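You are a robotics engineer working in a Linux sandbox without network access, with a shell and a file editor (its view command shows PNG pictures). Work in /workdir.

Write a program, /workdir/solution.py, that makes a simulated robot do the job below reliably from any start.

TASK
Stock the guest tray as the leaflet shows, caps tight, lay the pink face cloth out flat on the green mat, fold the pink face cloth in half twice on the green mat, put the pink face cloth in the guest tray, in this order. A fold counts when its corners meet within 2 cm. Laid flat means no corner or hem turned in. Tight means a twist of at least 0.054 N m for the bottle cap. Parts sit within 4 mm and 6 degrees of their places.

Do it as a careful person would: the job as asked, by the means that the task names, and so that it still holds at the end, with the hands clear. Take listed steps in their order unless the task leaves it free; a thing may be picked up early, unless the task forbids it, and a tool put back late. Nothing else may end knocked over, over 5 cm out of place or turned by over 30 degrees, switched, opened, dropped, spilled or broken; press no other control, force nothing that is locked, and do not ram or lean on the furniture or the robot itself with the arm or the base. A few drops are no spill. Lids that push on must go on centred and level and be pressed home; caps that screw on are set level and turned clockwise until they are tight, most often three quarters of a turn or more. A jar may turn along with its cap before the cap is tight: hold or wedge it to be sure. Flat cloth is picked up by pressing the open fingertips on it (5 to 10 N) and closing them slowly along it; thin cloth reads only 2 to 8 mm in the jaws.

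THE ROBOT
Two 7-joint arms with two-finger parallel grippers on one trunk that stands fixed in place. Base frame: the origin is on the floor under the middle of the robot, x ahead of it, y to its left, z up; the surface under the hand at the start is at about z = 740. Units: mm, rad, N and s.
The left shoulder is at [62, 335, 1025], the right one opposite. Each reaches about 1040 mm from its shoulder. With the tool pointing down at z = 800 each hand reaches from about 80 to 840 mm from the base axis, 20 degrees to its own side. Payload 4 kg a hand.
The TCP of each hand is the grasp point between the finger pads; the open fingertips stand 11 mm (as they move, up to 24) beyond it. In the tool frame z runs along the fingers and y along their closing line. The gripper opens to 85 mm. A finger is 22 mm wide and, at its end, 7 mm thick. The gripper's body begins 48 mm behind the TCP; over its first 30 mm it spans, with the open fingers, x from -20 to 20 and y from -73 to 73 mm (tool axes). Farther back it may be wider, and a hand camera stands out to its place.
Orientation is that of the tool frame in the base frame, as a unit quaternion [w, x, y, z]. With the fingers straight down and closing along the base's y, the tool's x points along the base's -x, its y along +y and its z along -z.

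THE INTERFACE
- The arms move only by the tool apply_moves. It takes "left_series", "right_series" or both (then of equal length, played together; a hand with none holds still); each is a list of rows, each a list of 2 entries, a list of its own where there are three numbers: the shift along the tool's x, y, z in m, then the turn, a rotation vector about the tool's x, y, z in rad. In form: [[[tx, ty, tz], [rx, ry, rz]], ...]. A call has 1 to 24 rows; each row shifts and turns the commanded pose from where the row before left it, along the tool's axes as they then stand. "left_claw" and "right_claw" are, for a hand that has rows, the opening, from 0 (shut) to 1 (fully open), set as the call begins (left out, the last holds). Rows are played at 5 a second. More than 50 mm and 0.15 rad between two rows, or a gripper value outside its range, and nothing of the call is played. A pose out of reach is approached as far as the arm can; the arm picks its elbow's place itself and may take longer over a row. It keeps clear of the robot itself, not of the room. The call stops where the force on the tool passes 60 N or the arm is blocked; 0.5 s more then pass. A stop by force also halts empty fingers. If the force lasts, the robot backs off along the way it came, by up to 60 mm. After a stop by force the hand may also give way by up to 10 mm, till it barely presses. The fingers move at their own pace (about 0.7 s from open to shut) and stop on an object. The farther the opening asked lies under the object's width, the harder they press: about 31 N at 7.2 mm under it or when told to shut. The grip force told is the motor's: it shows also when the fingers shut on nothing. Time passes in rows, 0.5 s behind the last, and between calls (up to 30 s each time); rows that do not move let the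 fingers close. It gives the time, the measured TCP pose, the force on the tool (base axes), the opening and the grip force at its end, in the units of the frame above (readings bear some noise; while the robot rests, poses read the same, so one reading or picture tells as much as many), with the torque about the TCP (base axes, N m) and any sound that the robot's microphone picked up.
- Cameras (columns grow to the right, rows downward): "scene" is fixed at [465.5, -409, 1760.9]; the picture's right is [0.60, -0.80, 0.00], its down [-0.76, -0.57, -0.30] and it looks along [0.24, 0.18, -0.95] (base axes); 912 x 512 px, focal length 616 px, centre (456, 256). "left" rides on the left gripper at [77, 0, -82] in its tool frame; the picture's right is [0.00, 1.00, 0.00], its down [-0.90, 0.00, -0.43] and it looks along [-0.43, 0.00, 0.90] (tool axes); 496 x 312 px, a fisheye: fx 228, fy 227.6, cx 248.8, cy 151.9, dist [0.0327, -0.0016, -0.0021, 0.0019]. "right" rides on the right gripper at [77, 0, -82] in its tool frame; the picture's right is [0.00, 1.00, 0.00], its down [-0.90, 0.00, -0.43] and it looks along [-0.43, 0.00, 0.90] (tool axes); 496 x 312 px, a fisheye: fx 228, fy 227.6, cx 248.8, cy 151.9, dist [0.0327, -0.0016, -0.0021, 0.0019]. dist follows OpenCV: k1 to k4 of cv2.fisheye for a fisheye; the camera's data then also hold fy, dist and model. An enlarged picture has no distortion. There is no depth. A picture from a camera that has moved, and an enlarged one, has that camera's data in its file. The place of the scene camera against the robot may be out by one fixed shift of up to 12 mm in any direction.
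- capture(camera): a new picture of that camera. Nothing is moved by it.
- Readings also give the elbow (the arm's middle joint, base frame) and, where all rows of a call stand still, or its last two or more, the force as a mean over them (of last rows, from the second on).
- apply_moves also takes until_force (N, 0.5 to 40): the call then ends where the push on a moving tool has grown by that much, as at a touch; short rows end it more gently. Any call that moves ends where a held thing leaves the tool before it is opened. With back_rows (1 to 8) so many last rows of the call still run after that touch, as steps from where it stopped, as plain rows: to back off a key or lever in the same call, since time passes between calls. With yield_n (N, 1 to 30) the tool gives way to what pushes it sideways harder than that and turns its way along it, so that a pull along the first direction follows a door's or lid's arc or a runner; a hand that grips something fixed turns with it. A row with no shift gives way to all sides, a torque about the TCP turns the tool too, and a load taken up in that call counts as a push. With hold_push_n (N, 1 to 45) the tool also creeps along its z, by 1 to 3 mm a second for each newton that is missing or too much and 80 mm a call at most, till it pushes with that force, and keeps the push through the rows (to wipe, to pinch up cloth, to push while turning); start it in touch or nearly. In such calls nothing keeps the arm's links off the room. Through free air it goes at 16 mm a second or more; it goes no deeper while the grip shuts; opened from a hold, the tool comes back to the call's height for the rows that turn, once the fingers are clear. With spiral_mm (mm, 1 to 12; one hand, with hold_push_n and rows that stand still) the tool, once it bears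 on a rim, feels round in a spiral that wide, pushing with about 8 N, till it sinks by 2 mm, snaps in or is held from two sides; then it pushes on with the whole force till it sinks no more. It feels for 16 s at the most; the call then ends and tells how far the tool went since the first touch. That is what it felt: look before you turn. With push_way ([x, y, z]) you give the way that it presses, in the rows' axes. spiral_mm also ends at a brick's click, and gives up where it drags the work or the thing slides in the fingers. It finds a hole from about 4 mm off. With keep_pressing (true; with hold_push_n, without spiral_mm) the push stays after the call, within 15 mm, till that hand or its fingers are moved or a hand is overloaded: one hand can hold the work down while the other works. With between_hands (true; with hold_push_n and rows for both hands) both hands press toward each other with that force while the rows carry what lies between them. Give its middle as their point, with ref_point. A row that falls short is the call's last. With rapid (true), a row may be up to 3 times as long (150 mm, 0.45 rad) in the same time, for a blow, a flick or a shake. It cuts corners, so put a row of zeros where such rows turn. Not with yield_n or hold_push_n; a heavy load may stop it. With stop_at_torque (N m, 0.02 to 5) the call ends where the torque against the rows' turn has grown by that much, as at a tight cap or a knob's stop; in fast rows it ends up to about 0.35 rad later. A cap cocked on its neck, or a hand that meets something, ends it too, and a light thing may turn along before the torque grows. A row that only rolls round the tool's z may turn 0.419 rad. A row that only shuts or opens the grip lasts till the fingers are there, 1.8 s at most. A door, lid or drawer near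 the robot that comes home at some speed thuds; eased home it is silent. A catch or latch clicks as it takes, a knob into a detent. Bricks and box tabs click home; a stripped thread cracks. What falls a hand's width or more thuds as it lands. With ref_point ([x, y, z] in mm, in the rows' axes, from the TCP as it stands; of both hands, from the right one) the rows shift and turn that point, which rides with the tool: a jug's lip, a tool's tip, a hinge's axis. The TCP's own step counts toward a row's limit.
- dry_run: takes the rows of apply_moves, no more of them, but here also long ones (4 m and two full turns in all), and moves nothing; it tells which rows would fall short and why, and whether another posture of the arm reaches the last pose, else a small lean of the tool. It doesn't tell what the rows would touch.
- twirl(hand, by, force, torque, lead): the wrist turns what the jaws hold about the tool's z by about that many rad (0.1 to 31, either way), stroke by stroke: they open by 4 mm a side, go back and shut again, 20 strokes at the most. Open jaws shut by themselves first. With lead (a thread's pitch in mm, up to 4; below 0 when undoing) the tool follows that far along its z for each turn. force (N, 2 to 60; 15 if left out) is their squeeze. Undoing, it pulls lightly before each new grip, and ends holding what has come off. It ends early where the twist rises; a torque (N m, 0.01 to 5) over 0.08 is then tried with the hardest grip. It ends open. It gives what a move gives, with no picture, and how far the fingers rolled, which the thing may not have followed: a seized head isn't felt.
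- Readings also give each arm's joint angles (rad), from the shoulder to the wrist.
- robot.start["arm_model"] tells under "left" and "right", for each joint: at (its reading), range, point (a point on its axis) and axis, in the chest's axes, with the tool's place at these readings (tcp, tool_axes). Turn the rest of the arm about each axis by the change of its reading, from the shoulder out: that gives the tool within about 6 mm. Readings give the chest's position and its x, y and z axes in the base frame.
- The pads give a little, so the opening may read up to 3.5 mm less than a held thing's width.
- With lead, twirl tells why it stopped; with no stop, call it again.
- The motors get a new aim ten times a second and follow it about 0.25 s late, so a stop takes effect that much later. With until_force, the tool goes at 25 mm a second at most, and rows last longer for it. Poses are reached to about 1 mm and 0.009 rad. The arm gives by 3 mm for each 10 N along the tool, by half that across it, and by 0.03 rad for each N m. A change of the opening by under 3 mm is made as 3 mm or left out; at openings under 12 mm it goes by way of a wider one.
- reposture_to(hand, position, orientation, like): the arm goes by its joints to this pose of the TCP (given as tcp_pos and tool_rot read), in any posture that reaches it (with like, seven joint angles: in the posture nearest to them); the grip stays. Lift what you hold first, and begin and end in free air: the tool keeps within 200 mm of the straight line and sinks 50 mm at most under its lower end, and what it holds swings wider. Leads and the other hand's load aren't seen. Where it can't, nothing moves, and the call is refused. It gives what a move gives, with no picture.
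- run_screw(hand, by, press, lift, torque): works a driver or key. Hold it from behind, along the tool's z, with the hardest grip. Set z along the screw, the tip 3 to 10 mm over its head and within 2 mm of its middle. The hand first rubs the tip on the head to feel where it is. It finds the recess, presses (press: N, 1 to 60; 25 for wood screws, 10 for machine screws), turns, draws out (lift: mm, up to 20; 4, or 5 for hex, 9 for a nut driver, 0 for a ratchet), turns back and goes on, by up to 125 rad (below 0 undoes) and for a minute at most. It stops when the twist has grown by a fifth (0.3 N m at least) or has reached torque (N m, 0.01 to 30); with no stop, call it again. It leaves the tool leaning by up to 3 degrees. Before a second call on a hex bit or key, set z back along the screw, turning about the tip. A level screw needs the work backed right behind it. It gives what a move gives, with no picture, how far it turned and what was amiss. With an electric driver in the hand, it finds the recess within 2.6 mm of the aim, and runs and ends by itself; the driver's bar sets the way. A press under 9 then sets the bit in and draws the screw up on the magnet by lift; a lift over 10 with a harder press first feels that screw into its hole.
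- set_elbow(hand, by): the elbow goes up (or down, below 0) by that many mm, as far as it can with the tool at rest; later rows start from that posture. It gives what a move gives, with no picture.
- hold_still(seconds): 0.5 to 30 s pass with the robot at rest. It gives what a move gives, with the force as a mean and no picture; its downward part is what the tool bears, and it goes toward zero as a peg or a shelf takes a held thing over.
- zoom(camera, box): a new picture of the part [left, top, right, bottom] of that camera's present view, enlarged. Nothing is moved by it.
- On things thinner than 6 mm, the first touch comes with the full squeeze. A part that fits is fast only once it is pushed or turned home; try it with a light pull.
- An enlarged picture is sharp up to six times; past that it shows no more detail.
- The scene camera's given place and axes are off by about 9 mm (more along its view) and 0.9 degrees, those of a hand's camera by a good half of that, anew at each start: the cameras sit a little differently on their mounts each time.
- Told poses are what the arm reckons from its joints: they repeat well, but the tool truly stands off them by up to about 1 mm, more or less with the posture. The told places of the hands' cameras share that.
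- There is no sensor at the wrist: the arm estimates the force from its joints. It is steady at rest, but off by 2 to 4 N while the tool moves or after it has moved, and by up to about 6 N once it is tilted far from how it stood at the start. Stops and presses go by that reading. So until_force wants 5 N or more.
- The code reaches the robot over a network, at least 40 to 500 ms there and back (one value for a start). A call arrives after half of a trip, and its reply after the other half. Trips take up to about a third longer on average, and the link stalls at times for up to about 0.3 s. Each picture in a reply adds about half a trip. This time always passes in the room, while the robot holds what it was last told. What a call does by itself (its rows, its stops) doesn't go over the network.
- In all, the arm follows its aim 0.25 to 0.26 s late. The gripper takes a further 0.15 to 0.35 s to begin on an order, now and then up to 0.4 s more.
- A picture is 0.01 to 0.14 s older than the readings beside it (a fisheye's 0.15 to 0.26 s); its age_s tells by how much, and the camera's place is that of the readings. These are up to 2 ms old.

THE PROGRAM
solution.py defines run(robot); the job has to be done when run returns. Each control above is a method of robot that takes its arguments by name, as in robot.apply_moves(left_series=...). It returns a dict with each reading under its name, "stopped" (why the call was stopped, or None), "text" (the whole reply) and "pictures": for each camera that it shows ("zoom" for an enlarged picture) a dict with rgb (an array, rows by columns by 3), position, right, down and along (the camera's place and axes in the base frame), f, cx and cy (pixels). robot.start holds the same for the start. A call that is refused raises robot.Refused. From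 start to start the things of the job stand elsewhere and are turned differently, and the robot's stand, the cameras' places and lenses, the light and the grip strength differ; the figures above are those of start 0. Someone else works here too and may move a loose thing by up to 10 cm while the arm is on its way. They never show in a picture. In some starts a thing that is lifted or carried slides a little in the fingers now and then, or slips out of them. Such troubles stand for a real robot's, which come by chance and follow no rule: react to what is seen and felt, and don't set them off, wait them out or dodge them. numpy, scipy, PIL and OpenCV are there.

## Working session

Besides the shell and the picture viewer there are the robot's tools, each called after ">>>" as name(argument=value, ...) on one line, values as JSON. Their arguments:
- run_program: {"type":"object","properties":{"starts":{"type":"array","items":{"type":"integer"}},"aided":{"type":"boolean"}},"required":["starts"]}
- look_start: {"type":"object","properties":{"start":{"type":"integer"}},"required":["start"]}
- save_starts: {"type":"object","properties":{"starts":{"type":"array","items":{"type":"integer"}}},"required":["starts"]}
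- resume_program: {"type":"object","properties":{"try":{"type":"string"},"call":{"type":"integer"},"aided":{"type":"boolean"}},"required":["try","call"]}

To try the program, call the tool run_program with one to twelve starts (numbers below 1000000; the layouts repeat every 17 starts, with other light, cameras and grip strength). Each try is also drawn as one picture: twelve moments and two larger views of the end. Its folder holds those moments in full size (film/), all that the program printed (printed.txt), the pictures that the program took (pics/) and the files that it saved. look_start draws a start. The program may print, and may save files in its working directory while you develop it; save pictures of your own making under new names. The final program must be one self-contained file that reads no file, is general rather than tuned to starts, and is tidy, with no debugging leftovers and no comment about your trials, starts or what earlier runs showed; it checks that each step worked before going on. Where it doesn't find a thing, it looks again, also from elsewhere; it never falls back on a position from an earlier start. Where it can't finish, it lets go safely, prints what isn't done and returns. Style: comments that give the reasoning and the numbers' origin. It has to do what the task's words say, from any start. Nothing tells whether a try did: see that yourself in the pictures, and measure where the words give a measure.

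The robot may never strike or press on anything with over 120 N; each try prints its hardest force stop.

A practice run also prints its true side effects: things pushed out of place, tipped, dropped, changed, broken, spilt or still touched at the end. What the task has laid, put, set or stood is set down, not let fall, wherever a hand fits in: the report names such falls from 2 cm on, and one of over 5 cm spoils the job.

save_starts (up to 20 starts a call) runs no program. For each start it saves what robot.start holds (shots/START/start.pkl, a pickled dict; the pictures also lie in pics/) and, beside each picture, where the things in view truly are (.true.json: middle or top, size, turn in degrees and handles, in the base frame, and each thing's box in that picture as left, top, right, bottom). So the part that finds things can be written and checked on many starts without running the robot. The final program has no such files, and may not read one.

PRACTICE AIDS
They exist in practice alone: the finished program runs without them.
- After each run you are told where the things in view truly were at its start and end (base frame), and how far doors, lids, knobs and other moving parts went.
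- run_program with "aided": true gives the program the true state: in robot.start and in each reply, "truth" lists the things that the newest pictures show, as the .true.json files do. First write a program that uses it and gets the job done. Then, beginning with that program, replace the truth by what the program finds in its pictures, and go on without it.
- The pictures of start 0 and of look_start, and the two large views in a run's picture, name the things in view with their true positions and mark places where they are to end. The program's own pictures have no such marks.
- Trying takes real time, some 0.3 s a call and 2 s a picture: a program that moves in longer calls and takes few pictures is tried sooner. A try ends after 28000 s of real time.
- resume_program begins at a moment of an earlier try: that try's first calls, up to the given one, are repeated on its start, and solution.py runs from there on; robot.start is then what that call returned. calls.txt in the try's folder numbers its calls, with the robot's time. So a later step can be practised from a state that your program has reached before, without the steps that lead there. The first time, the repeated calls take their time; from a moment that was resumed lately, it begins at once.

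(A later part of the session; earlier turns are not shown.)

```bash
cd /workdir; cat dev/m4_stock.py
```

```text
# ---------------------------------------------------------------- stocking the tray

BOTTLES = ('lotion', 'shampoo')     # the lotion stands in the shampoo's way to its well
# How far above a part's foot the shut fingertips go: clear of the tray's rim at the wells,
# and on a cap clear of the bottle's shoulder.
GRIP_AT = {'shampoo': 27.0, 'lotion': 27.0, 'soap': 12.0, 'cap': 4.0}
CAP_ON = FLOOR + 64.5               # the foot of a cap that rests on its neck, as felt
CAP_OPENING = 34.0                  # frees a cap, and lets the fingers turn beside the other bottle


class Stocker(Worker):
    """Everything that the right hand does at the tray."""

    def __init__(self, robot):
        super().__init__(robot)
        self.done = set()       # the task's steps that are behind us
        self.seated, self.capped = set(), set()
        self.loose = {}         # kind: [(xy, level of its foot)]
        self.tray_home = None   # where the tray stood before it was first moved

    def overview(self, turn=0.0, height=180.0):
        """Brings the tray and its loose parts up to date, and returns the view."""
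        room = self.room
        for _ in range(5):
            old = room.tray
            view = self.over_tray(arm_heading('right', old.middle) + turn, height, height - 10)
            if not self.place_tray(view):
                turn = wrap(turn + 50, 200)
                self.over_tray(arm_heading('right', old.middle) + turn, 300)
                tray, score = find_tray(self.eyes.capture('right'), old.middle)
                if score > 0.4:
                    room.tray = Tray(tray.middle, old.yaw + wrap(tray.yaw - old.yaw, 180))
            elif dist(old.middle, room.tray.middle) < 25:
                break
        else:
            raise Trouble('the tray is no longer to be seen')
        tray = room.tray
        room.standing = [(tray.well(kind), PARTS[kind][0] / 2, CAP_ON + 17 if kind in self.capped
                          else FLOOR + PARTS[kind][1]) for kind in self.seated]
        for kind, (width, tall, _) in PARTS.items():
            self.loose[kind] = []
            for xy in [] if kind in self.seated else find_parts(view, kind, tray.middle, height - 10):
                foot = FLOOR if tray.outside(xy) < 0 else TABLE
                xy = view.lifted(xy, FLOOR + tall, foot + tall)
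                if all(dist(xy, other) > radius + 8 for other, radius, _ in room.standing):
                    self.loose[kind].append((xy, foot))
                    room.standing.append((xy, width / 2, foot + tall))
        log({k: [tray.local(p).round().tolist() for p, _ in v] for k, v in self.loose.items() if v})  #DEV
        return view

    def locate(self, kind):
        """A loose part of this kind, sought from ever higher and from other sides."""
        for turn, height in ((0, 180), (90, 200), (-90, 270), (45, 330)):
            self.overview(turn, height)
            if self.loose[kind]:
                return self.loose[kind][0]
        return None

    # ---- moving the tray

    def nearest_stand(self, fits):
        """Of the poses that fit and that the tray can slide to, the nearest to its first one, or None."""
        room, now = self.room, self.room.tray
        heap = room.heap[::5] if room.heap is not None else np.zeros((1, 2))
        pile = min(20.0, now.outside(heap).min())
        wall = min(6.0, room.wall[1] - (now.corners() @ room.wall[0]).max())
        brink = min(12.0, room.brink[1] - (now.corners() @ room.brink[0]).max())

        def free(tray):
            corners = tray.corners()
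            return ((corners @ room.wall[0]).max() <= room.wall[1] - wall + 0.5
                    and (corners @ room.brink[0]).max() <= room.brink[1] - brink + 0.5
                    and tray.outside(heap).min() >= pile - 0.5)

        shifts = np.arange(-240.0, 241, 10)
        moves = np.array([(x, y, turn) for x in shifts for y in shifts for turn in range(-48, 49, 8)])
        home = self.tray_home or now
        away = (np.linalg.norm(now.middle + moves[:, :2] - home.middle, axis=1)
                + 1.5 * np.abs(wrap(now.yaw + moves[:, 2] - home.yaw)))
        for x, y, turn in moves[np.argsort(away)]:
            way_there = [Tray(now.middle + share * np.array([x, y]), now.yaw + share * turn)
                         for share in (1.0, 0.7, 0.35)]
            if free(way_there[0]) and fits(way_there[0]) and all(map(free, way_there[1:])):
                return way_there[0]
        return None

    def fits_stocking(self, tray, spare=0.0):
        """The wrist must turn right round over both bottles; the camera stands out by 106."""
        normal, offset = self.room.wall
        wells = [tray.well(kind) for kind in WELLS]
        return (all(offset - xy @ normal > 118 + spare for xy in wells[:2])
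                and offset - wells[2] @ normal > 80 + spare
                and all(295 + spare < dist(xy, SHOULDER['right'][:2]) < 680 for xy in wells))

    def fits_folding(self, tray, spare=0.0):
        """The tray must keep off the flat cloth, and its bottles off the hands that fold it."""
        bed = self.room.bed
        frame = spin(heading(self.room.mat[0][0]))
        nearest = (self.room.hems - bed) @ frame[:, 0] - 2 * HALF

        def off_cloth(points):
            off = (points - bed) @ frame
            return np.linalg.norm(off - np.clip(off, (nearest, -HALF), HALF), axis=1).min()

        corners = tray.corners()
        rim = np.vstack(np.linspace(corners, np.roll(corners, 1, 0), 14))
        return (off_cloth(rim) > 22 + spare
                and off_cloth(np.array([tray.well(kind) for kind in BOTTLES])) > 85 + spare)

    def make_room(self, fits):
        """Slides the tray as little as will make it fit."""
        for _ in range(3):
            if fits(self.room.tray):
                return
            goal = self.nearest_stand(lambda tray: fits(tray, 8.0))
            if goal is None:
                break
            self.tray_home = self.tray_home or self.room.tray
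            self.slide_tray(goal)
        if not fits(self.room.tray, -12.0):
            raise Trouble('the tray could not be moved out of the way')

    def slide_tray(self, goal):
        """Pinches the rim where the hand has most room and draws the tray along."""
        arms, room, tray = self.arms, self.room, self.room.tray
        turn = wrap(goal.yaw - tray.yaw)
        log('slide', goal.middle - tray.middle, turn)  #DEV
        spots = [((x, side * (TRAY_HALF[1] - 2.5)), 0) for x in range(-30, 101, 13) for side in (-1, 1)]
        spots += [((TRAY_HALF[0] - 2.5, y), 90) for y in range(-60, 61, 15)]
        parts = [place for place, _, _ in room.standing]
        best = (-np.inf, None, None)
        for spot, along in spots:
            for yaw in self.yaws('right', tray.at(spot), tray.yaw + along):
                first, last = pose(tray.at(spot), FLOOR + 4, yaw), pose(goal.at(spot), FLOOR + 4, yaw + turn)
                if reachable('right', first) and reachable('right', last):
                    free = min(room.clearance(first, 24.0), room.clearance(last, 24.0, parts), 14.0)
                    # Drawn along a line through its middle, the tray twists least in the fingers.
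                    lever = abs(perp(unit(goal.middle - tray.middle)) @ (first[:2] - tray.middle))
                    best = max(best, (free - 0.03 * lever, first, last), key=lambda b: b[0])
        _, first, last = best
        if first is None:
            raise Trouble('there is no room to take hold of the tray')
        self.travel('right', shifted(first, z=30), opening=24)
        touched = arms.go('right', first, 25, until_force=8)
        if not touched:
            arms.stay(['right'], opening=0)
            if 2 < arms.width('right') < 10:        # the rim is 5 thick
                arms.go('right', last, 50)
            arms.stay(['right'], opening=24)
        arms.go('right', shifted(arms.aim['right'], z=self.OVER - FLOOR), 150)
        shift = dist(arms.aim['right'][:2], last[:2])
        room.tray = goal if shift < 5 else tray
        self.overview()

    def restore_tray(self):
        """Slides the tray back if it was moved, as far as the folded cloth leaves room."""
        for _ in range(2):
            home, tray = self.tray_home or self.room.tray, self.room.tray
            shift, turn = home.middle - 4 * self.room.wall[0] - tray.middle, wrap(home.yaw - tray.yaw)
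            stands = [Tray(tray.middle + share * shift, tray.yaw + share * turn) for share in np.linspace(1, 0, 11)]
            goal = next((stand for stand in stands if stand.outside(self.room.heap).min() > 35), tray)
            if dist(goal.middle, tray.middle) < 20 and abs(goal.yaw - tray.yaw) < 10:
                return
            self.slide_tray(goal)

    # ---- the parts

    def hover(self, xy, top, yaw, opening):
        """A close picture of the spot between the open fingers, from just over it."""
        self.travel('right', pose(xy - 25 * way(yaw), max(top + 25, CAP_ON + 25), yaw), opening=opening)
        self.arms.stay(['right'])
        return self.eyes.close_up('right', xy, 38.0, top)

    def sight(self, kind, xy, foot, yaw):
        width, tall, _ = PARTS[kind]
        view = self.hover(xy, foot + tall, yaw, width + 15)
        found = [p for p in find_parts(view, kind, xy, 34.0, foot + tall) if dist(p, xy) < 12]
        log(' sight', kind, found[0] - xy if found else None)  #DEV
        return found[0] if found else None

    def finger_room(self, p, opening):
        """The gap between the fingertips' corners and the tray's rim or its block of wells."""
        corners = [(x, side * (opening / 2 + y)) for x in (-11, 11) for y in (0, 7) for side in (-1, 1)]
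        points, tray = p[:2] + np.array(corners) @ spin(p[3]).T, self.room.tray
        if p[2] > RIM + 2:
            return 50.0
        if tray.outside(p[:2]) > 0:
            return tray.outside(points).min()
        return min(-5 - tray.outside(points).max(), tray.local(points)[:, 0].min() + 55)

    def grip_yaw(self, kind, xy, foot, goal):
        """A yaw with room both to take the part and to put it down unturned."""
        room, opening = self.room, PARTS[kind][0] + 15

        def merit(yaw):
            first, last = pose(xy, foot + GRIP_AT[kind], yaw), pose(goal, goal[2] + GRIP_AT[kind], yaw)
            if not (reachable('right', first) and reachable('right', last)):
                return -1000.0
            free = min(room.clearance(first, opening, [xy]), self.finger_room(first, opening),
                       room.clearance(last, opening - 6, [xy, goal[:2]]), 6.0)
            across = abs(wrap(yaw - room.tray.yaw - 90, 180))   # across the row of wells is best
            return free - 0.02 * across - 0.002 * abs(yaw - arm_heading('right', xy))

        return max(self.yaws('right', xy, room.tray.yaw + 90, 15.0), key=merit)

    def take(self, kind, xy, foot, yaw):
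        """Looks once more, then grips the part. Returns the hand's pose, or None."""
        arms, width = self.arms, PARTS[kind][0]
        xy = self.sight(kind, xy, foot, yaw)
        if xy is None:
            return None
        grip = pose(xy, foot + GRIP_AT[kind], yaw)
        level = foot + PARTS[kind][1] + 8
        arms.go('right', [pose(xy, arms.aim['right'][2] - 5, yaw), pose(xy, level, yaw)], 150)
        if not arms.go('right', grip, 25, until_force=8):
            self.settle('right', grip)
            arms.stay(['right'], opening=0)
            if self.holds(kind):
                return grip
        self.leave(width + 15)
        return None

    def holds(self, kind):
        return -4 < self.arms.width('right') - PARTS[kind][0] < 2

    def leave(self, opening):
        arms = self.arms
        arms.stay(['right'], opening=opening)
        arms.go('right', shifted(arms.aim['right'], z=max(CAP_ON + 30 - arms.aim['right'][2], 10)), 150)

    def carry(self, kind, first, last, rise):
        """Takes a part to this far over its place, as low as the way allows: it may slip."""
        room, radius, but = self.room, PARTS[kind][0] / 2, [first[:2], last[:2]]
        rim = 0 if room.tray.outside(first[:2]) < 0 else RIM + 6 + GRIP_AT[kind]
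        lowest = max(last[2] + rise, first[2] + 15, rim)
        for z in lowest + np.array([0, 6, 16, 30, 50, 80]):
            path = [shifted(p, z=z - p[2]) for p in (first, last)]
            line = np.linspace(*path, 25)
            load = room.gaps(line[:, :3] + (0, 0, radius - GRIP_AT[kind] - 6), np.full(25, radius), but)
            if load.min() > 1 and min(room.clearance(p, 2 * radius, but) for p in line) > 2:
                break
        over = shifted(last, z=rise)
        if self.arms.go('right', path + [over], 130):
            return False
        self.settle('right', over)
        return self.holds(kind)

    def lower(self, goal):
        """Lowers the part till it bears; feels for the way in if that is too early."""
        arms = self.arms
        arms.go('right', shifted(goal, z=-2.5), 10, until_force=6)
        if arms.measured('right')[2] > goal[2] + 3:
            arms.stay(['right'], 3, hold_push_n=8, spiral_mm=3)
        log(' lowered', arms.measured('right') - goal)  #DEV
        return arms.measured('right')[2] < goal[2] + 3

    def put_back(self, kind, first):
        """Stands a part down again where it was taken."""
        arms = self.arms
        arms.go('right', shifted(arms.aim['right'], z=10), 60)
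        if self.holds(kind) and self.carry(kind, arms.aim['right'].copy(), first, 15):
            arms.go('right', shifted(first, z=-2.5), 12, until_force=6)
        self.leave(PARTS[kind][0] + 15)

    def in_well(self, kind):
        well = self.room.tray.well(kind)
        for yaw in self.yaws('right', well, self.room.tray.yaw + 90, 90.0)[:2]:
            xy = self.sight(kind, well, FLOOR, yaw)
            if xy is not None and dist(xy, well) < 5:
                return xy
        return None

    def seat(self, kind):
        """Stands a bottle or the soap in its well."""
        room = self.room
        for _ in range(5):
            found = self.locate(kind)
            self.make_room(self.fits_stocking)
            if not found:
                break
            xy, foot = self.loose[kind][0] if self.loose[kind] else found
            well = room.tray.well(kind)
            if dist(xy, well) > 5:
                yaw = self.grip_yaw(kind, xy, foot, at_level(well, FLOOR))
                well = find_well(self.hover(well, BLOCK, yaw, PARTS[kind][0] + 15), well, WELLS[kind][1], 6.0)
                first = None if well is None else self.take(kind, xy, foot, yaw)
                if first is None:
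                    continue
                last = pose(well, FLOOR + GRIP_AT[kind], yaw)
                if not (self.carry(kind, first, last, 14) and self.lower(last)):
                    self.put_back(kind, first)
                    continue
                self.leave(PARTS[kind][0] + 8)
            if self.in_well(kind) is not None:
                self.seated.add(kind)
                return
        raise Trouble(f'the {kind} is not in its well')

    def square_soap(self):
        """Turns the soap in its well till its word runs along the tray, as it did when it came."""
        arms, tray, (width, tall, _) = self.arms, self.room.tray, PARTS['soap']
        well, opening, level = tray.well('soap'), width + 8, FLOOR + 14     # the open tips stay over the rim
        yaw = max(self.yaws('right', well, tray.yaw + 90),
                  key=lambda y: min(self.room.clearance(pose(well, level, y), opening, [well]), 6.0))
        for _ in range(8):
            view = self.hover(well, FLOOR + tall, yaw, opening)
            found = find_parts(view, 'soap', well, 34.0)
            off = wrap(find_lettering(view, found[0]) - tray.yaw, 180) if found else 0.0
            log(' soap off', off)  #DEV
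            if abs(off) < 3:
                return
            grip = pose(found[0], level, yaw + np.clip(off, -15, 15))       # the bottle beside it leaves this much room
            arms.go('right', [shifted(grip, z=arms.aim['right'][2] - 5 - level), shifted(grip, z=18)], 150)
            if not arms.go('right', grip, 25, until_force=8):
                self.settle('right', grip)
                arms.stay(['right'], opening=0)
                arms.go('right', pose(grip, level, yaw))
            self.leave(opening)
        print('The soap is in its well, but its word may lie askew.')

    def cap(self, kind):
        """Sets a cap on the bottle and screws it tight."""
        for _ in range(4):
            found = self.locate('cap')
            self.make_room(self.fits_stocking)
            if not found:
                break
            xy, foot = self.loose['cap'][0] if self.loose['cap'] else found
            well = self.room.tray.well(kind)
            yaw = self.grip_yaw('cap', xy, foot, at_level(well, CAP_ON))
            neck = self.sight(kind, well, FLOOR, yaw)
            first = None if neck is None else self.take('cap', xy, foot, yaw)
            if first is None:
                continue
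            last = pose(neck, CAP_ON + GRIP_AT['cap'], yaw)
            if not (self.carry('cap', first, last, 12) and self.lower(last)):
                self.put_back('cap', first)
                continue
            self.arms.stay(['right'], opening=CAP_OPENING)
            self.capped.add(kind)
            if self.tighten(kind, neck):
                return
            # A cap that did not go down has not caught the thread: it comes off for a new try.
            self.capped.discard(kind)
            held = self.take('cap', neck, CAP_ON, yaw)
            if held is not None:
                self.put_back('cap', first)
        raise Trouble(f'the cap of the {kind} is not on tight')

    def look_round(self, kind, xy):
        """Winds the wrist back over a capped bottle, looking from four sides.

        Returns the cap's place, the height of its top and the label's heading (or None), if it sees a cap.
        """
        arms, ahead = self.arms, arm_heading('right', xy)
        arms.go('right', [shifted(arms.aim['right'], z=20), pose(xy, CAP_ON + 28, arms.aim['right'][3])], 120)
        views = []
        for turn in (-130, -40, 50, 140):
            arms.go('right', pose(xy, CAP_ON + 28, ahead + turn), opening=CAP_OPENING)
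            arms.stay(['right'])
            views.append(self.eyes.close_up('right', xy, 42.0, FLOOR + 50))
        level = CAP_ON + 15
        seen = [(view, find_circle(view, xy, level, PARTS['cap'][2], 7.0)) for view in views]
        seen = [(view, spot) for view, spot in seen if spot is not None]
        if len(seen) < 3:       # from two sides, a bottle's shoulder may pass for a cap
            return None
        cap = least_squares(lambda c: np.concatenate([view.lifted(spot, level, c[2]) - c[:2] for view, spot in seen]),
                            [*xy, level], loss='soft_l1', f_scale=0.3).x
        # The bottle's axis as each view has it cancels most of what is left of the camera's error.
        label = find_label([(view, view.lifted(spot, level, CAP_ON + 13)) for view, spot in seen], kind)
        log(' inspect', len(seen), cap - (*xy, 0), label, [(t['yaw'], t['centre'][2], t['tilt']) for k, v in TRUTH.items() if 'bottle' in k for t in v if dist(t['centre'][:2], xy) < 9])  #DEV
        return cap[:2], cap[2], label

    def inspect(self, kind, xy):
        """What look_round tells; if the cap is not there, the tray may have been moved and is sought anew."""
        state = self.look_round(kind, xy)
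        if state is None:
            self.overview()
            self.make_room(self.fits_stocking)
            well = self.room.tray.well(kind)
            self.travel('right', pose(well, self.OVER, arm_heading('right', well)), CAP_OPENING)
            state = self.look_round(kind, well)
        return state

    def wring(self, xy, top):
        """Twists a cap by its top, under the shut fingertips. Tells whether the torque asked was felt.

        Unlike a grip, this can press with 25 N, which hold the bottle against 0.2 N m. The stop is
        set to over twice the 0.054 asked, since the reading rises by up to 0.05 in free air.
        """
        arms, stop = self.arms, None
        over = pose(xy, top + 8, arms.aim['right'][3])
        arms.stay(['right'], opening=0)
        arms.go('right', over, 80)
        self.settle('right', over)
        if arms.go('right', shifted(over, z=-13), 20, until_force=8):
            arms.stay(['right'], 5, hold_push_n=25, keep_pressing=True)
            stop = arms.screw('right', 45.0, 25, step=2.5, stop_at_torque=0.12)
        log(' wring', stop, arms.aim['right'] - over)  #DEV
        return stop is not None and 'torque' in stop

    def tighten(self, kind, xy):
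        """Screws the cap down and proves it tight. Tells whether it caught the thread.

        A press holds the bottle, whose foot takes some 0.008 N m for each newton. The tight cap then
        turns the bottle on till its label faces as in the leaflet.
        """
        arms, stroke = self.arms, 275.0     # what the wrist can turn in one go
        state, sunk, tight = self.inspect(kind, xy), False, False
        rest = state and state[1]
        for count in range(8):
            if state is None or (count == 3 and not sunk):
                break
            xy, top, label = state
            owed = 0 if label is None else (label - self.room.tray.yaw + 90) % 360
            if tight and not 3.5 < owed < 355:
                break
            grip = pose(xy, CAP_ON + 5.5 + top - rest, arms.aim['right'][3])
            arms.go('right', grip, 80)
            self.settle('right', grip)
            arms.stay(['right'], opening=0)
            # The cap slides through the fingers at about 0.7 times the grip force.
            press = 5.0 if tight else float(np.clip(0.58 * arms.now['right_grip_force'], 11, 16))
            arms.stay(['right'], 4, hold_push_n=press, keep_pressing=True)
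            arms.screw('right', min(owed - 1, stroke) if tight else stroke, press)
            arms.stay(['right'], opening=CAP_OPENING)
            state = self.inspect(kind, xy)
            sunk = sunk or (state is not None and state[1] < rest - 1.8)
            # While the thread runs, a stroke takes the cap down by 2.3.
            if sunk and not tight and state is not None and state[1] > top - 1.2:
                tight = self.wring(*state[:2])
                state = self.inspect(kind, state[0])
        if sunk and not tight:
            raise Trouble(f'the cap of the {kind} is on, but not known to be tight')
        return sunk

    def stock(self):
        for kind in BOTTLES:
            if kind not in self.seated:
                self.seat(kind)
        for kind in BOTTLES:
            if kind not in self.capped:
                self.cap(kind)
        self.seat('soap')
        self.square_soap()
        self.done.add('stock')

    def check_stock(self):
        """Makes sure that the capped bottles and the soap still stand in their wells."""
        amiss, tray = set(WELLS), self.room.tray
        # The caps' tops are clearest with the camera over the wells' end.
        yaws = sorted(self.yaws('right', tray.middle, tray.yaw, 45.0), key=lambda y: abs(wrap(y - tray.yaw - 180)))
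        for yaw in yaws[:4]:
            view = self.overview(yaw - arm_heading('right', tray.middle))
            for kind in WELLS:
                well = self.room.tray.well(kind)
                top, level = ('cap', CAP_ON + 15) if kind in BOTTLES else (kind, None)
                if any(dist(xy, well) < 5 for xy in find_parts(view, top, well, 30.0, level)):
                    amiss.discard(kind)
            log('amiss', amiss)  #DEV
            if not amiss:
                return
        self.done.discard('stock')
        if amiss != {'soap'}:
            raise Trouble(f'the {" and the ".join(sorted(amiss))} left its well')
        self.seated.discard('soap')
        self.seat('soap')
        self.square_soap()
        self.done.add('stock')
```

```bash
cd /workdir; cat dev/m9_dev.py; echo ------; cat dev/off.py; echo -----; cat /tmp/t7.py; echo ----; cat dev/e_lay.py; echo; cat dev/e_end.py; cat dev/v.sh dev/lay.sh; ls runs | tail -20
```

```text
# ---------------------------------------------------------------- development only
import time
T0 = time.time(); LIMIT = [1700]
def log(*a):
    def f(x):
        if isinstance(x, np.ndarray): return str(np.round(x, 1).tolist())
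        if isinstance(x, float): return f'{x:.2f}'
        return str(x)
    open('log.txt', 'a').write(' '.join(f(x) for x in a) + '\n')
def trace(s, name, args):
    r = s.now
    if r['clock'] > LIMIT[0]: LIMIT[0] += 25; raise Trouble('time limit of development')
    extra = [l[:170] for l in r['text'].split('\n') if not l.startswith(('left_', 'right_', 'chest', 'clock', 'left joints', 'right joints', 'stops so far', 'hardest press'))]
    hs = [h for h in HANDS if h + '_series' in args or args.get('hand') == h] or ['right']
    opt = {k: v for k, v in args.items() if 'series' not in k and 'claw' not in k and k != 'hand'}
    for h in hs:
        open('trace.txt', 'a').write(f"[{time.time()-T0:.0f}/{r['clock']}] {name[:5]} {h[0]} {np.round(s.measured(h),1).tolist()} F {r[h+'_force']} Tz {r[h+'_torque'][2]} w {r[h+'_gripper_width']} {r[h+'_grip_force']} E {np.round(r[h+'_elbow']).astype(int).tolist()} {opt or ''} {extra if extra and h==hs[0] else ''}\n")
    if extra: log('  !', r['clock'], extra)
def truth(r, name):
    return [t for t in r.get('truth', []) if t['name'] == name]
_sc = []
def peek(robot, p=(630, -115, 760), half=220, tag=''):
    if not _sc: _sc.append(robot.start.get('pictures', {}).get('scene') or robot.capture(camera='scene')['pictures']['scene'])
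    c = _sc[0]
    d = np.array(p, float) - c['position']; z = d @ c['along']
    u = c['cx'] + c['f'] * (d @ c['right']) / z; v = c['cy'] + c['f'] * (d @ c['down']) / z; k = c['f'] * half / z
    r = robot.zoom(camera='scene', box=[int(max(0, u - k)), int(max(0, v - k * .8)), int(min(912, u + k)), int(min(512, v + k * .8))])
    for t in truth(r, 'pink face cloth'):
        log('cloth', tag, t['own_corners'], t['top_z'], t['lies_open'])
        return np.array(t['own_corners'])
TRUTH = {}
CLOTH = []
def note_truth(r):
    TRUTH.clear()
    for t in r.get('truth', []): TRUTH.setdefault(t['name'], []).append(t)
    for t in truth(r, 'pink face cloth') if CLOTH else []: log('  true', t['own_corners'], t['top_z'], t['lies_open'])
_n = [0]
def draw(plan, tag, lines=(), dots=(), text=''):
    k = max(1, int(round(480 / plan.rgb.shape[0])))
    im = np.clip(plan.rgb * (130 / max(30, plan.grey[plan.seen].mean() if plan.seen.any() else 30)), 0, 255).astype(np.uint8)
    im = cv2.resize(im, None, fx=k, fy=k)
    px = lambda p: np.round((plan.index(p) + .5) * k - .5).astype(np.int32)
    cols = [(0, 255, 255), (255, 255, 0), (255, 0, 0), (0, 0, 255)]
    for i, l in enumerate(lines): cv2.polylines(im, [px(np.array(l))], True, cols[i % 4], 1)
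    for i, ds in enumerate(dots):
        for d in ds: cv2.circle(im, tuple(px(d[:2]).tolist()), 4 + 2 * i, cols[(i + 1) % 4], 1)
    im = np.ascontiguousarray(im.transpose(1, 0, 2)[::-1, ::-1])
    _n[0] += 1
    cv2.putText(im, f'{_n[0]} {tag} {text}', (3, 26), 0, .45, (255, 255, 255), 1)
    cv2.imwrite(f'v{_n[0]:03d}_{tag}.png', im[..., ::-1])
def true_corners():
    return np.array(TRUTH['pink face cloth'][0]['own_corners']) if 'pink face cloth' in TRUTH else np.zeros((4, 3))
def keep(shape, tag='k'):
    import pickle
    pickle.dump((dict(shape.plan.view.picture), shape.plan.view.place, shape.plan.view.axes, shape.plan.origin, shape.plan.rgb.shape, shape.plan.z, true_corners()), open(f'{tag}{_n[0]:03d}.pkl', 'wb'))
def spy(w):
    if 'truth' not in w.arms.now and 'truth' not in w.arms.robot.start: return np.zeros((4, 3))
    if not _sc: _sc.append(w.arms.robot.capture(camera='scene')['pictures']['scene'])
    c = _sc[0]
    d = np.array((*w.room.bed, 760), float) - c['position']; z = d @ c['along']
    u = c['cx'] + c['f'] * (d @ c['right']) / z; v = c['cy'] + c['f'] * (d @ c['down']) / z; k = c['f'] * 230 / z
    note_truth(w.arms.robot.zoom(camera='scene', box=[int(max(0, u - k)), int(max(0, v - k * .9)), int(min(912, u + k)), int(min(512, v + k * .9))]))
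    return true_corners()
def show(w, shape):
    c = true_corners()
    hems = shape.hems()
    draw(shape.plan, 'cloth', [shape.outline] + [[a.xy, b.xy] for _, a, b in hems[:1]], [[k.xy for k in shape.corners()], c], ' '.join(f'{h[0]:.2f}' for h in hems[:4])); keep(shape)
    if c.any():
        c = c[np.argsort(c[:, 2])]; d = np.linalg.norm(c[:, None, :2] - c[:, :2], axis=2)
        log('C', w.arms.now['clock'], np.round(c[0]), np.round(c[1:] - c[0]), 'spread', d.max())
def mark(w, tag, shape=None):
    import pickle
    log('MARK', tag, w.arms.now['clock'])
    a = w.arms
    st = dict(room={k: (('T', v.middle, v.yaw) if isinstance(v, Tray) else v) for k, v in w.room.__dict__.items()}, fix=w.eyes.fix, aim=a.aim, adrift=a.adrift, wall=a.wall, topped=a.topped,
              seated=w.seated, capped=w.capped, home=w.tray_home and (w.tray_home.middle, w.tray_home.yaw), clock=a.now['clock'], outline=shape and shape.outline[::3], z=shape and shape.plan.z)
    if st['room']['heap'] is not None: st['room']['heap'] = st['room']['heap'][::4]
    pickle.dump(st, open(f"mark_{tag}_{a.now['clock']:.0f}.pkl", 'wb'))
def revive(robot):
    import pickle, base64, types
    sts = pickle.loads(base64.b64decode(STATES))
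    st = min(sts, key=lambda s: abs(s['clock'] - robot.start['clock']) + dist(tcp(s['aim']['right']), robot.start['right_tcp_pos']))
    w = Folder(robot); a = w.arms
    w.room.__dict__.update({k: (Tray(v[1], v[2]) if isinstance(v, tuple) and isinstance(v[0], str) else v) for k, v in st['room'].items()})
    w.eyes.fix, a.aim, a.adrift, a.wall, a.topped, w.seated, w.capped = (st[k] for k in ('fix', 'aim', 'adrift', 'wall', 'topped', 'seated', 'capped'))
    w.tray_home = st['home'] and Tray(*st['home'])
    log('revived', st['clock'], robot.start['clock'])
    return w, (None if st['outline'] is None else Shape(types.SimpleNamespace(z=st['z']), st['outline']))
ORD = []
def rel(w, stage, shape):
    c = true_corners()
    if not c.any(): return
    if stage == 0:
        box = shape.box(w.ahead()); ORD[:] = [int(np.argmin(np.linalg.norm(c[:, :2] - box[i], axis=1))) for i in (2, 3, 0, 1)]; return
    c = c[ORD]; lead = getattr(w, 'lead', 90) if stage == 3 else 90; F = np.column_stack([way(lead), way(lead - 90)])
    d = np.linalg.norm(c[:, None, :2] - c[:, :2], axis=2)
    if stage == 1: log('X F1 L', (c[1] - c[0])[:2], 'R', (c[2] - c[3])[:2])
    else: log('X', stage, np.round((c[1:, :2] - c[0, :2]) @ F).astype(int).tolist(), 'z', (c[:, 2] - 740).astype(int).tolist(), 'spread', round(d.max()))
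------
# offline helpers: the dev build with saved pictures
import json,glob,cv2,numpy as np,types,os,pickle,sys
src=''.join(open('/workdir/dev/'+f+'.py').read() for f in 'm1_motion m2_vision m2b_find m2c_shape m3_room m4_stock m5_cloth m6_run m9_dev'.split())
exec(src)
def log(*a): print(*[np.round(x,1).tolist() if isinstance(x,np.ndarray) else (round(x,2) if isinstance(x,float) else x) for x in a])
def draw(*a,**k): pass
def keep(*a,**k): pass
def pic(f):
    d=json.load(open(f[:-4]+'.json')); d['rgb']=cv2.imread(f)[...,::-1].copy()
    for k in ('position','right','down','along'): d[k]=np.array(d[k],float)
    return d
def pics(run): return sorted(glob.glob(f'/workdir/runs/{run}/pics/*.png'),key=lambda f:int(os.path.basename(f).split('_')[0]))
def surveyed(run):
    fs=[f for f in pics(run) if not os.path.basename(f).startswith('000_')]
    w=Folder.__new__(Folder); w.room=Room()
    class A:
        aim={'right':pose((0,0),0,0)}
        def stay(s,*a,**k): pass
        def go(s,*a,**k): pass
    w.arms=A(); w.eyes=Eyes(w.arms)
    nxt=lambda *a,**k: View(pic(fs.pop(0)),w.eyes.fix['right'])
    w.eyes.capture=nxt; w.over_tray=nxt; w.look_down=nxt; w.park=lambda h:None; w.unwind=lambda:None
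    w.survey(); return w
-----
exec(open('/workdir/dev/off.py').read())
run='074_start3412'; w=surveyed(run); fix=w.eyes.fix['right']
fs=[f for f in pics(run) if 'zoom' in f]
ims=[]
for f in fs[:4]+fs[-4:]:
    view=View(pic(f),fix); ims.append(cv2.resize(view.rgb[...,::-1],(420,300)))
    z=FLOOR+17; radius=10.9
    plan = Plan(view, w.room.tray.middle, 170, z, 0.8)
    score = ndimage.gaussian_filter(rim_score(plan, radius), 0.6 / plan.step)
    spokes = way(np.arange(0, 360, 10)).T
    for guess in (np.array([518.,-396]),np.array([505.,-464])):
        near=np.linalg.norm(plan.grid-guess,axis=2)<5; guess=plan.grid[near][score[near].argmax()]
        (red, blue, grey), (red_out, blue_out, grey_out) = ([plan.value(channel, guess + r * spokes) for channel in (plan.red, plan.blue, plan.grey)] for r in (0.75 * radius, radius + 3))
        red, blue, grey = np.median(red), np.median(blue), np.median(grey)
        bottle = (blue_out > blue + 0.12) | (red_out > red + 0.45)
        print(os.path.basename(f),'score %.2f red %.2f blue %.2f grey %.0f med %.0f out %.0f bottle %.2f'%(score[near].max(),red,blue,grey,np.median(plan.grey[plan.seen]),np.median(grey_out),bottle.mean()),np.median(red_out).round(2),np.median(blue_out).round(2),fit_circle(view,guess,z,radius)[1])
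cv2.imwrite('/tmp/a.png',np.vstack([np.hstack(ims[:4]),np.hstack(ims[4:])]))
----
def rev2(robot):
    import pickle, base64, types
    sts = pickle.loads(base64.b64decode(STATES))
    st = min(sts, key=lambda s: abs(s['clock'] - robot.start['clock']))
    w = Folder(robot); a = w.arms
    w.room.__dict__.update({k: (Tray(v[1], v[2]) if isinstance(v, tuple) and isinstance(v[0], str) else v) for k, v in st['room'].items()})
    w.eyes.fix, a.wall, w.seated, w.capped, w.done = st['fix'], w.room.wall, set(WELLS), set(BOTTLES), {'stock', 'flat', 'fold'}
    w.eyes.capture('right'); t = TRUTH['guest tray'][0]; tray = w.room.tray = Tray(t['centre'][:2], t['yaw'])
    w.room.standing = [(tray.well(k), PARTS[k][0] / 2, CAP_ON + 17 if k in BOTTLES else FLOOR + 24) for k in WELLS]
    LIMIT[0] = robot.start['clock'] + 400
    log('revived', st['clock'], robot.start['clock'])
    return w, Shape(types.SimpleNamespace(z=st['z']), st['outline'])
def st(w, tag, side=None, cam='right', at=None):
    a = w.arms; m = a.measured('right')
    if tag in P.get('skip', ('hang',)): return
    a.stay(['right'], **({'hold_push_n': 4} if tag in ('pressed', 'open') else {}))
    ims = [cv2.resize(w.eyes.capture('right').rgb[40:312, 90:410], (400, 340))]
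    c = true_corners()
    if P.get('placed'):
        at = np.append(m[:2] + 30 * side, m[2] - 10) if at is None else at
        lens = w.eyes.lens('left'); u = lens.pixel(at); k = 228 * 85 / dist(at, lens.place)
        box = [int(np.clip(u[0] - 1.3 * k, 0, 460)), int(np.clip(u[1] - k, 0, 280)), int(np.clip(u[0] + 1.3 * k, 30, 496)), int(np.clip(u[1] + k, 30, 312))]
        r = a.robot.zoom(camera='left', box=box); ims.append(cv2.resize(r['pictures']['zoom']['rgb'], (440, 340)))
        if not c.any(): note_truth(r); c = true_corners()
    im = np.ascontiguousarray(np.hstack(ims)); _n[0] += 1
    cv2.putText(im, tag, (3, 20), 0, .6, (255, 255, 255), 1); cv2.imwrite(f'v{_n[0]:03d}_snap.png', im[..., ::-1])
    if not c.any(): c = spy(w)
    if not ORD: ORD[:] = list(np.argsort(c[:, 2]))
    c = c[ORD]; F = np.column_stack([side, -perp(side)]); d = np.linalg.norm(c[:, None, :2] - c[:, :2], axis=2)
    ref = c[1:, :2].mean(0)
    log('X', tag.ljust(8), 'side/lead', np.round((c[:, :2] - ref) @ F).astype(int).tolist(), 'z', (c[:, 2] - 740).astype(int).tolist(), 'spread', round(d.max()), 'w', a.width('right'), 'from tip', np.round((ref - m[:2]) @ F).astype(int).tolist(), round(m[2] - 740), np.round(m[4:] @ F).tolist())
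def stow(self, shape):
    arms, tray, box = self.arms, self.room.tray, shape.box(self.ahead())
    box = np.roll(box, P.get('roll', 0), 0)
    along = unit(box[2] - box[1]); inward = perp(along)
    EDGE[4] = P.get('edge', EDGE[4])
    if not self.take_edge(shape, {'right': ((box[1] + box[2]) / 2 + P.get('aside', 10) * along, heading(along))}, inward, 4):
        return
    st(self, 'shut', along)
    first = arms.aim['right'].copy()
    aside, options = (first[:2] - shape.middle) @ along, []
    for yaw in self.yaws('right', tray.middle, tray.yaw, 90.0):
        lead, side = way(yaw - 90), way(yaw)
        wishes = [{'right': pose(tray.at(INSIDE) + (aside + out) * side + forward * lead, FLOOR + z, yaw,
                                 (first[4:] @ along) * side - tilt * lead)}
                  for forward, z, tilt, out in P.get('path', ((-75, 190, 0, 0), (-75, 145, 5, 0), (-42, 85, 12, 0), (5, 30, 15, 0), (23, 12, 15, 0)))]
        last = shifted(wishes[-1]['right'], 18 * lead)
        poses, lack = self.stance({'right': last}, 50.0)
        cost = 10 * (lack + self.stance(wishes[1], 15.0)[1]) + 4 * dist(poses['right'][4:], last[4:])
        options.append((cost + abs(yaw - first[3]) / 30 + 20 * (lead @ way(tray.yaw) > 0.5), lead, wishes))
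    _, lead, wishes = min(options, key=lambda option: option[0]); side = perp(lead)
    log('X stow', [(round(o[0]), round(wrap(heading(o[1]) - tray.yaw))) for o in options], 'lead', heading(lead), 'first', first[3:])
    self.follow([{'right': pose(first[:2] + forward * inward, TABLE + z, first[3], first[4:] * share)}
                 for forward, z, share in ((10, 45, 1), (70, 155, 1), (70, 195, 0.7))] + wishes[:1])
    arms.stay(['right'], 3)
    if P.get('left'):
        goal = tray.at(INSIDE); to = unit(goal - (330, 150))
        arms.go('left', pose(goal - 230 * to, TABLE + 110, heading(to), 55 * to), opening=85); P['placed'] = 1
    st(self, 'hang', side)
    if P.get('steps'):
        for i, wish in enumerate(wishes[1:]): self.follow([wish], 100); st(self, f'way{i}', side)
    else:
        self.follow(wishes[1:], 100); st(self, 'laid', side)
    press = P.get('press', 4); opt = {'hold_push_n': press} if press else {}; wide = P.get('wide', 50.0)
    if press: arms.stay(['right'], 2, **opt)
    for i, width in enumerate(np.linspace(arms.width('right'), wide, 4)[1:]):
        step = (width - arms.width('right')) * P.get('share', 0.5) * lead - P.get('drag', 0) / 3 * side
        arms.play({'right': [shifted(arms.aim['right'], step / 2), shifted(arms.aim['right'], step)] if P.get('drag') else [shifted(arms.aim['right'], step)] * 2}, width, **opt)
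        if P.get('fine'): st(self, 'open' if press else 'o', side)
    if not P.get('fine'): st(self, 'open' if press else 'o', side)
    if P.get('post'):
        arms.go('right', shifted(arms.aim['right'], -P['post'][0] * side + P['post'][1] * lead), 40, hold_push_n=P.get('postn', 4))
        st(self, 'pressed', side)
    self.let_go(['right'], wide, P.get('away', 6) * lead)
    st(self, 'end', side, at=np.append(tray.at(INSIDE), FLOOR + 10))
def run(robot):
    global P; P = VAR
    w, shape = rev2(robot); log('X var', VAR)
    st(w, 'before', way(90))
    stow(w, shape)

exec_src = None
def run(robot):
    global P; P = {}
    w, shape = rev2(robot)
    c = spy(w); ORD[:] = list(np.argsort(c[:, 2])); rel(w, 2, shape)
    w.stow(shape); w.overview()
    shape = w.see(w.room.tray.at(INSIDE), 180.0, 360.0, FLOOR + 12)
    rel(w, 3, shape); log('X stowed', w.is_stowed(shape))
    w.check_stock()
#!/bin/bash
cd /workdir/dev; (echo "VAR=$2"; cat $1) > e1.py; bash x.sh
#!/bin/bash
cd /workdir; d=$(ls -d runs/* | tail -${1:-1}); for x in $d; do echo $x; grep -E "^X|lacks" $x/log.txt | cut -c1-200; cat $x/printed.txt; done
python3 - $d <<'PY'
import glob,cv2,numpy as np,sys
ims=[cv2.imread(f) for f in sorted(glob.glob(sys.argv[-1]+'/v*_snap.png'))]
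W=max(i.shape[1] for i in ims); ims=[np.pad(i,((0,0),(0,W-i.shape[1]),(0,0))) for i in ims]; n=1700//W
while len(ims)%n: ims.append(np.zeros_like(ims[0]))
cv2.imwrite('/tmp/a.png',np.vstack([np.hstack(ims[i:i+n]) for i in range(0,len(ims),n)]))
PY
066_start1714
067_start1714
068_start1714
069_start1714
070_start1714
071_start1714
072_start1714
073_start1714
074_start3402
074_start3404
074_start3405
074_start3407
074_start3408
074_start3409
074_start3410
074_start3411
074_start3412
074_start3413
074_start3414
074_start3416
```

```bash
cd /workdir; for d in runs/074_*; do echo $d; grep -E "^X|^stow|pinch|held|tips" $d/log.txt | tail -9 | cut -c1-170; done
```

```text
runs/074_start3402
 pinch [('l', 6.0, [744.0, -94.0, 5.0, -13.0]), ('r', 4.4, [744.0, 86.0, 7.0, 11.0])]
X F1 L [1.0, 7.0] R [12.0, 8.0]
 pinch [('r', 8.3, [744.0, -3.0, 1.0, 12.0])]
 tips [651.3, -52.7, 766.9, -2.5, 0.4, -23.9] 7.10
X 2 [[8, 3], [7, 4], [-1, -3]] z [3, 8, 14, 22] spread 11
 pinch [('r', 13.3, [748.0, -4.0, 2.0, 15.0])]
stow [(89, 180), (2, -90), (4, 90)] -90.00
 held 12.10
X 3 [[0, 14], [11, 6], [-5, 7]] z [8, 13, 17, 25] spread 16
runs/074_start3404
 pinch [('l', 6.8, [744.0, -90.0, 6.0, -12.0]), ('r', 4.4, [744.0, 90.0, 6.0, 12.0])]
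X F1 L [0.0, 10.0] R [3.0, 8.0]
 pinch [('r', 9.2, [745.0, -1.0, 0.0, 11.0])]
 tips [605.8, -1.0, 766.3, 0.9, 0.5, -24.5] 6.80
X 2 [[9, 1], [4, 4], [-2, 0]] z [3, 9, 15, 26] spread 11
 pinch [('r', 13.6, [749.0, -2.0, 0.0, 15.0])]
stow [(29, 90), (96, -180)] 90.00
 held 12.80
X 3 [[9, 10], [8, 13], [-5, 17]] z [8, 12, 18, 32] spread 18
runs/074_start3405
 pinch [('l', 6.3, [743.0, -90.0, 7.0, -12.0]), ('r', 4.0, [743.0, 91.0, 6.0, 12.0])]
X F1 L [-2.0, 4.0] R [2.0, 4.0]
 pinch [('r', 8.8, [745.0, -0.0, -0.0, 11.0])]
 tips [631.9, -67.6, 768.9, 1.9, -0.3, -25.2] 7.60
X 2 [[2, 0], [1, 0], [-9, 0]] z [4, 10, 16, 22] spread 11
 pinch [('r', 10.7, [749.0, -0.0, 1.0, 15.0])]
stow [(3, -90), (3, 90)] -90.00
 held 10.10
X 3 [[4, 6], [-2, 2], [-15, 8]] z [9, 15, 20, 30] spread 19
runs/074_start3407
X 2 [[10, -3], [10, -6], [0, -10]] z [4, 9, 14, 22] spread 12
 pinch [('r', 11.5, [749.0, 4.0, -1.0, 15.0])]
stow [(84, -180), (3, 90), (3, -90)] 90.00
 held 10.30
X 3 [[15, 5], [17, -1], [3, 2]] z [8, 12, 17, 29] spread 17
X -1 [[-3, 16], [3, 17], [-2, 3]] z [8, 12, 17, 29] spread 17
 pinch [('r', 6.0, [757.0, -33.0, 0.0, -0.0])]
 pinch [('l', 5.3, [748.0, -106.0, -3.0, -12.0]), ('r', 7.1, [755.0, 147.0, -10.0, 7.0])]
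 pinch [('l', 6.0, [752.0, -1.0, 33.0, -1.0]), ('r', 7.1, [752.0, -17.0, -29.0, 9.0])]
runs/074_start3408
 pinch [('l', 4.8, [744.0, -90.0, 7.0, -12.0]), ('r', 6.4, [744.0, 90.0, 7.0, 12.0])]
X F1 L [-3.0, 12.0] R [10.0, 10.0]
 pinch [('r', 8.0, [745.0, -2.0, 1.0, 11.0])]
 tips [602.7, 5.6, 769.1, 1.4, -0.0, -24.2] 6.90
X 2 [[12, -2], [10, -2], [2, -9]] z [3, 8, 14, 27] spread 12
 pinch [('r', 13.6, [748.0, -2.0, 1.0, 15.0])]
stow [(15, 90), (89, -180)] 90.00
 held 12.50
X 3 [[21, -3], [22, -5], [10, -4]] z [8, 10, 16, 32] spread 23
runs/074_start3409
 pinch [('l', 5.2, [744.0, -91.0, 6.0, -12.0]), ('r', 4.8, [744.0, 89.0, 7.0, 12.0])]
X F1 L [-2.0, 9.0] R [2.0, 10.0]
 pinch [('r', 8.0, [745.0, -5.0, 1.0, 11.0])]
 tips [608.7, 4.2, 771.4, -0.9, 0.0, -22.5] 7.20
X 2 [[8, -1], [8, -5], [0, -8]] z [3, 9, 15, 26] spread 11
 pinch [('r', 13.2, [749.0, -4.0, 1.0, 15.0])]
stow [(0, 90), (89, -180)] 90.00
 held 12.00
X 3 [[0, -2], [6, -4], [-3, -4]] z [8, 14, 20, 33] spread 9
runs/074_start3410
 pinch [('l', 3.6, [749.0, -186.0, 35.0, -4.0]), ('r', 0.0, [754.0, 40.0, 33.0, 26.0])]
 pinch [('l', 4.9, [749.0, -187.0, 31.0, -4.0]), ('r', 4.3, [751.0, 43.0, 32.0, 30.0])]
 pinch [('l', 4.9, [747.0, -82.0, 4.0, -29.0]), ('r', 4.9, [743.0, 157.0, 3.0, -1.0])]
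 pinch [('l', 5.6, [744.0, -91.0, 6.0, -12.0]), ('r', 4.9, [744.0, 89.0, 7.0, 12.0])]
X F1 L [-3.0, 13.0] R [5.0, 11.0]
 pinch [('r', 7.6, [745.0, -2.0, 1.0, 11.0])]
 tips [606.0, -68.7, 823.7, 0.5, -0.3, -13.8] 6.80
X -1 [[13, -4], [-16, -11], [-30, -8]] z [3, 17, 18, 24] spread 43
 pinch [('l', 7.9, [753.0, -85.0, 2.0, -27.0]), ('r', 10.8, [754.0, -6.0, 17.0, -2.0])]
runs/074_start3411
 pinch [('l', 4.4, [744.0, -85.0, 8.0, -11.0]), ('r', 4.4, [744.0, 95.0, 5.0, 12.0])]
X F1 L [11.0, -2.0] R [10.0, 5.0]
 pinch [('r', 8.3, [745.0, 6.0, -1.0, 11.0])]
 tips [669.3, -122.6, 769.2, 0.4, 2.4, -25.3] 6.50
X 2 [[-3, 12], [0, 14], [-14, 7]] z [3, 10, 18, 24] spread 16
 pinch [('r', 15.1, [749.0, 1.0, -0.0, 16.0])]
stow [(2, 90), (90, -180), (144, -90)] 90.00
 held 12.10
X 3 [[9, 10], [11, 7], [0, 2]] z [8, 16, 23, 30] spread 13
runs/074_start3412
runs/074_start3413
 pinch [('l', 4.9, [743.0, -92.0, 6.0, -13.0]), ('r', 5.9, [744.0, 88.0, 7.0, 12.0])]
X F1 L [-2.0, 6.0] R [6.0, 8.0]
 pinch [('r', 8.0, [745.0, -2.0, 1.0, 11.0])]
 tips [609.5, -8.0, 768.5, -1.3, -0.3, -24.6] 6.60
X 2 [[6, -1], [6, -2], [-1, -8]] z [3, 9, 15, 25] spread 10
 pinch [('r', 13.6, [750.0, -3.0, 1.0, 15.0])]
stow [(87, -180), (2, -90), (4, 90)] -90.00
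 held 11.50
X 3 [[5, 4], [9, -1], [-3, 4]] z [8, 14, 18, 31] spread 13
runs/074_start3414
 pinch [('l', 4.0, [744.0, -90.0, 7.0, -12.0]), ('r', 4.4, [744.0, 91.0, 6.0, 12.0])]
X F1 L [-3.0, 6.0] R [5.0, 10.0]
 pinch [('r', 7.2, [745.0, -2.0, 1.0, 11.0])]
 tips [599.4, 0.8, 768.6, -1.4, -0.8, -24.7] 6.40
X 2 [[4, 0], [6, 0], [1, -7]] z [4, 9, 15, 26] spread 9
 pinch [('r', 12.0, [748.0, -1.0, 1.0, 15.0])]
stow [(1, 90), (91, -180)] 90.00
 held 11.20
X 3 [[20, -1], [23, -7], [8, -3]] z [8, 11, 15, 32] spread 24
runs/074_start3416
 pinch [('l', 4.3, [744.0, -90.0, 6.0, -12.0]), ('r', 6.0, [743.0, 90.0, 6.0, 12.0])]
X F1 L [13.0, 4.0] R [8.0, 6.0]
 pinch [('r', 10.4, [744.0, -1.0, 1.0, 12.0])]
 tips [606.2, -10.6, 768.9, -0.2, -0.2, -25.3] 8.80
X 2 [[3, 15], [-1, 15], [-12, 7]] z [3, 7, 15, 28] spread 17
 pinch [('r', 14.4, [749.0, -2.0, 1.0, 15.0])]
stow [(2, 90), (41, -90)] 90.00
 held 13.20
X 3 [[5, 12], [-2, 18], [-13, 13]] z [8, 13, 20, 33] spread 18
```

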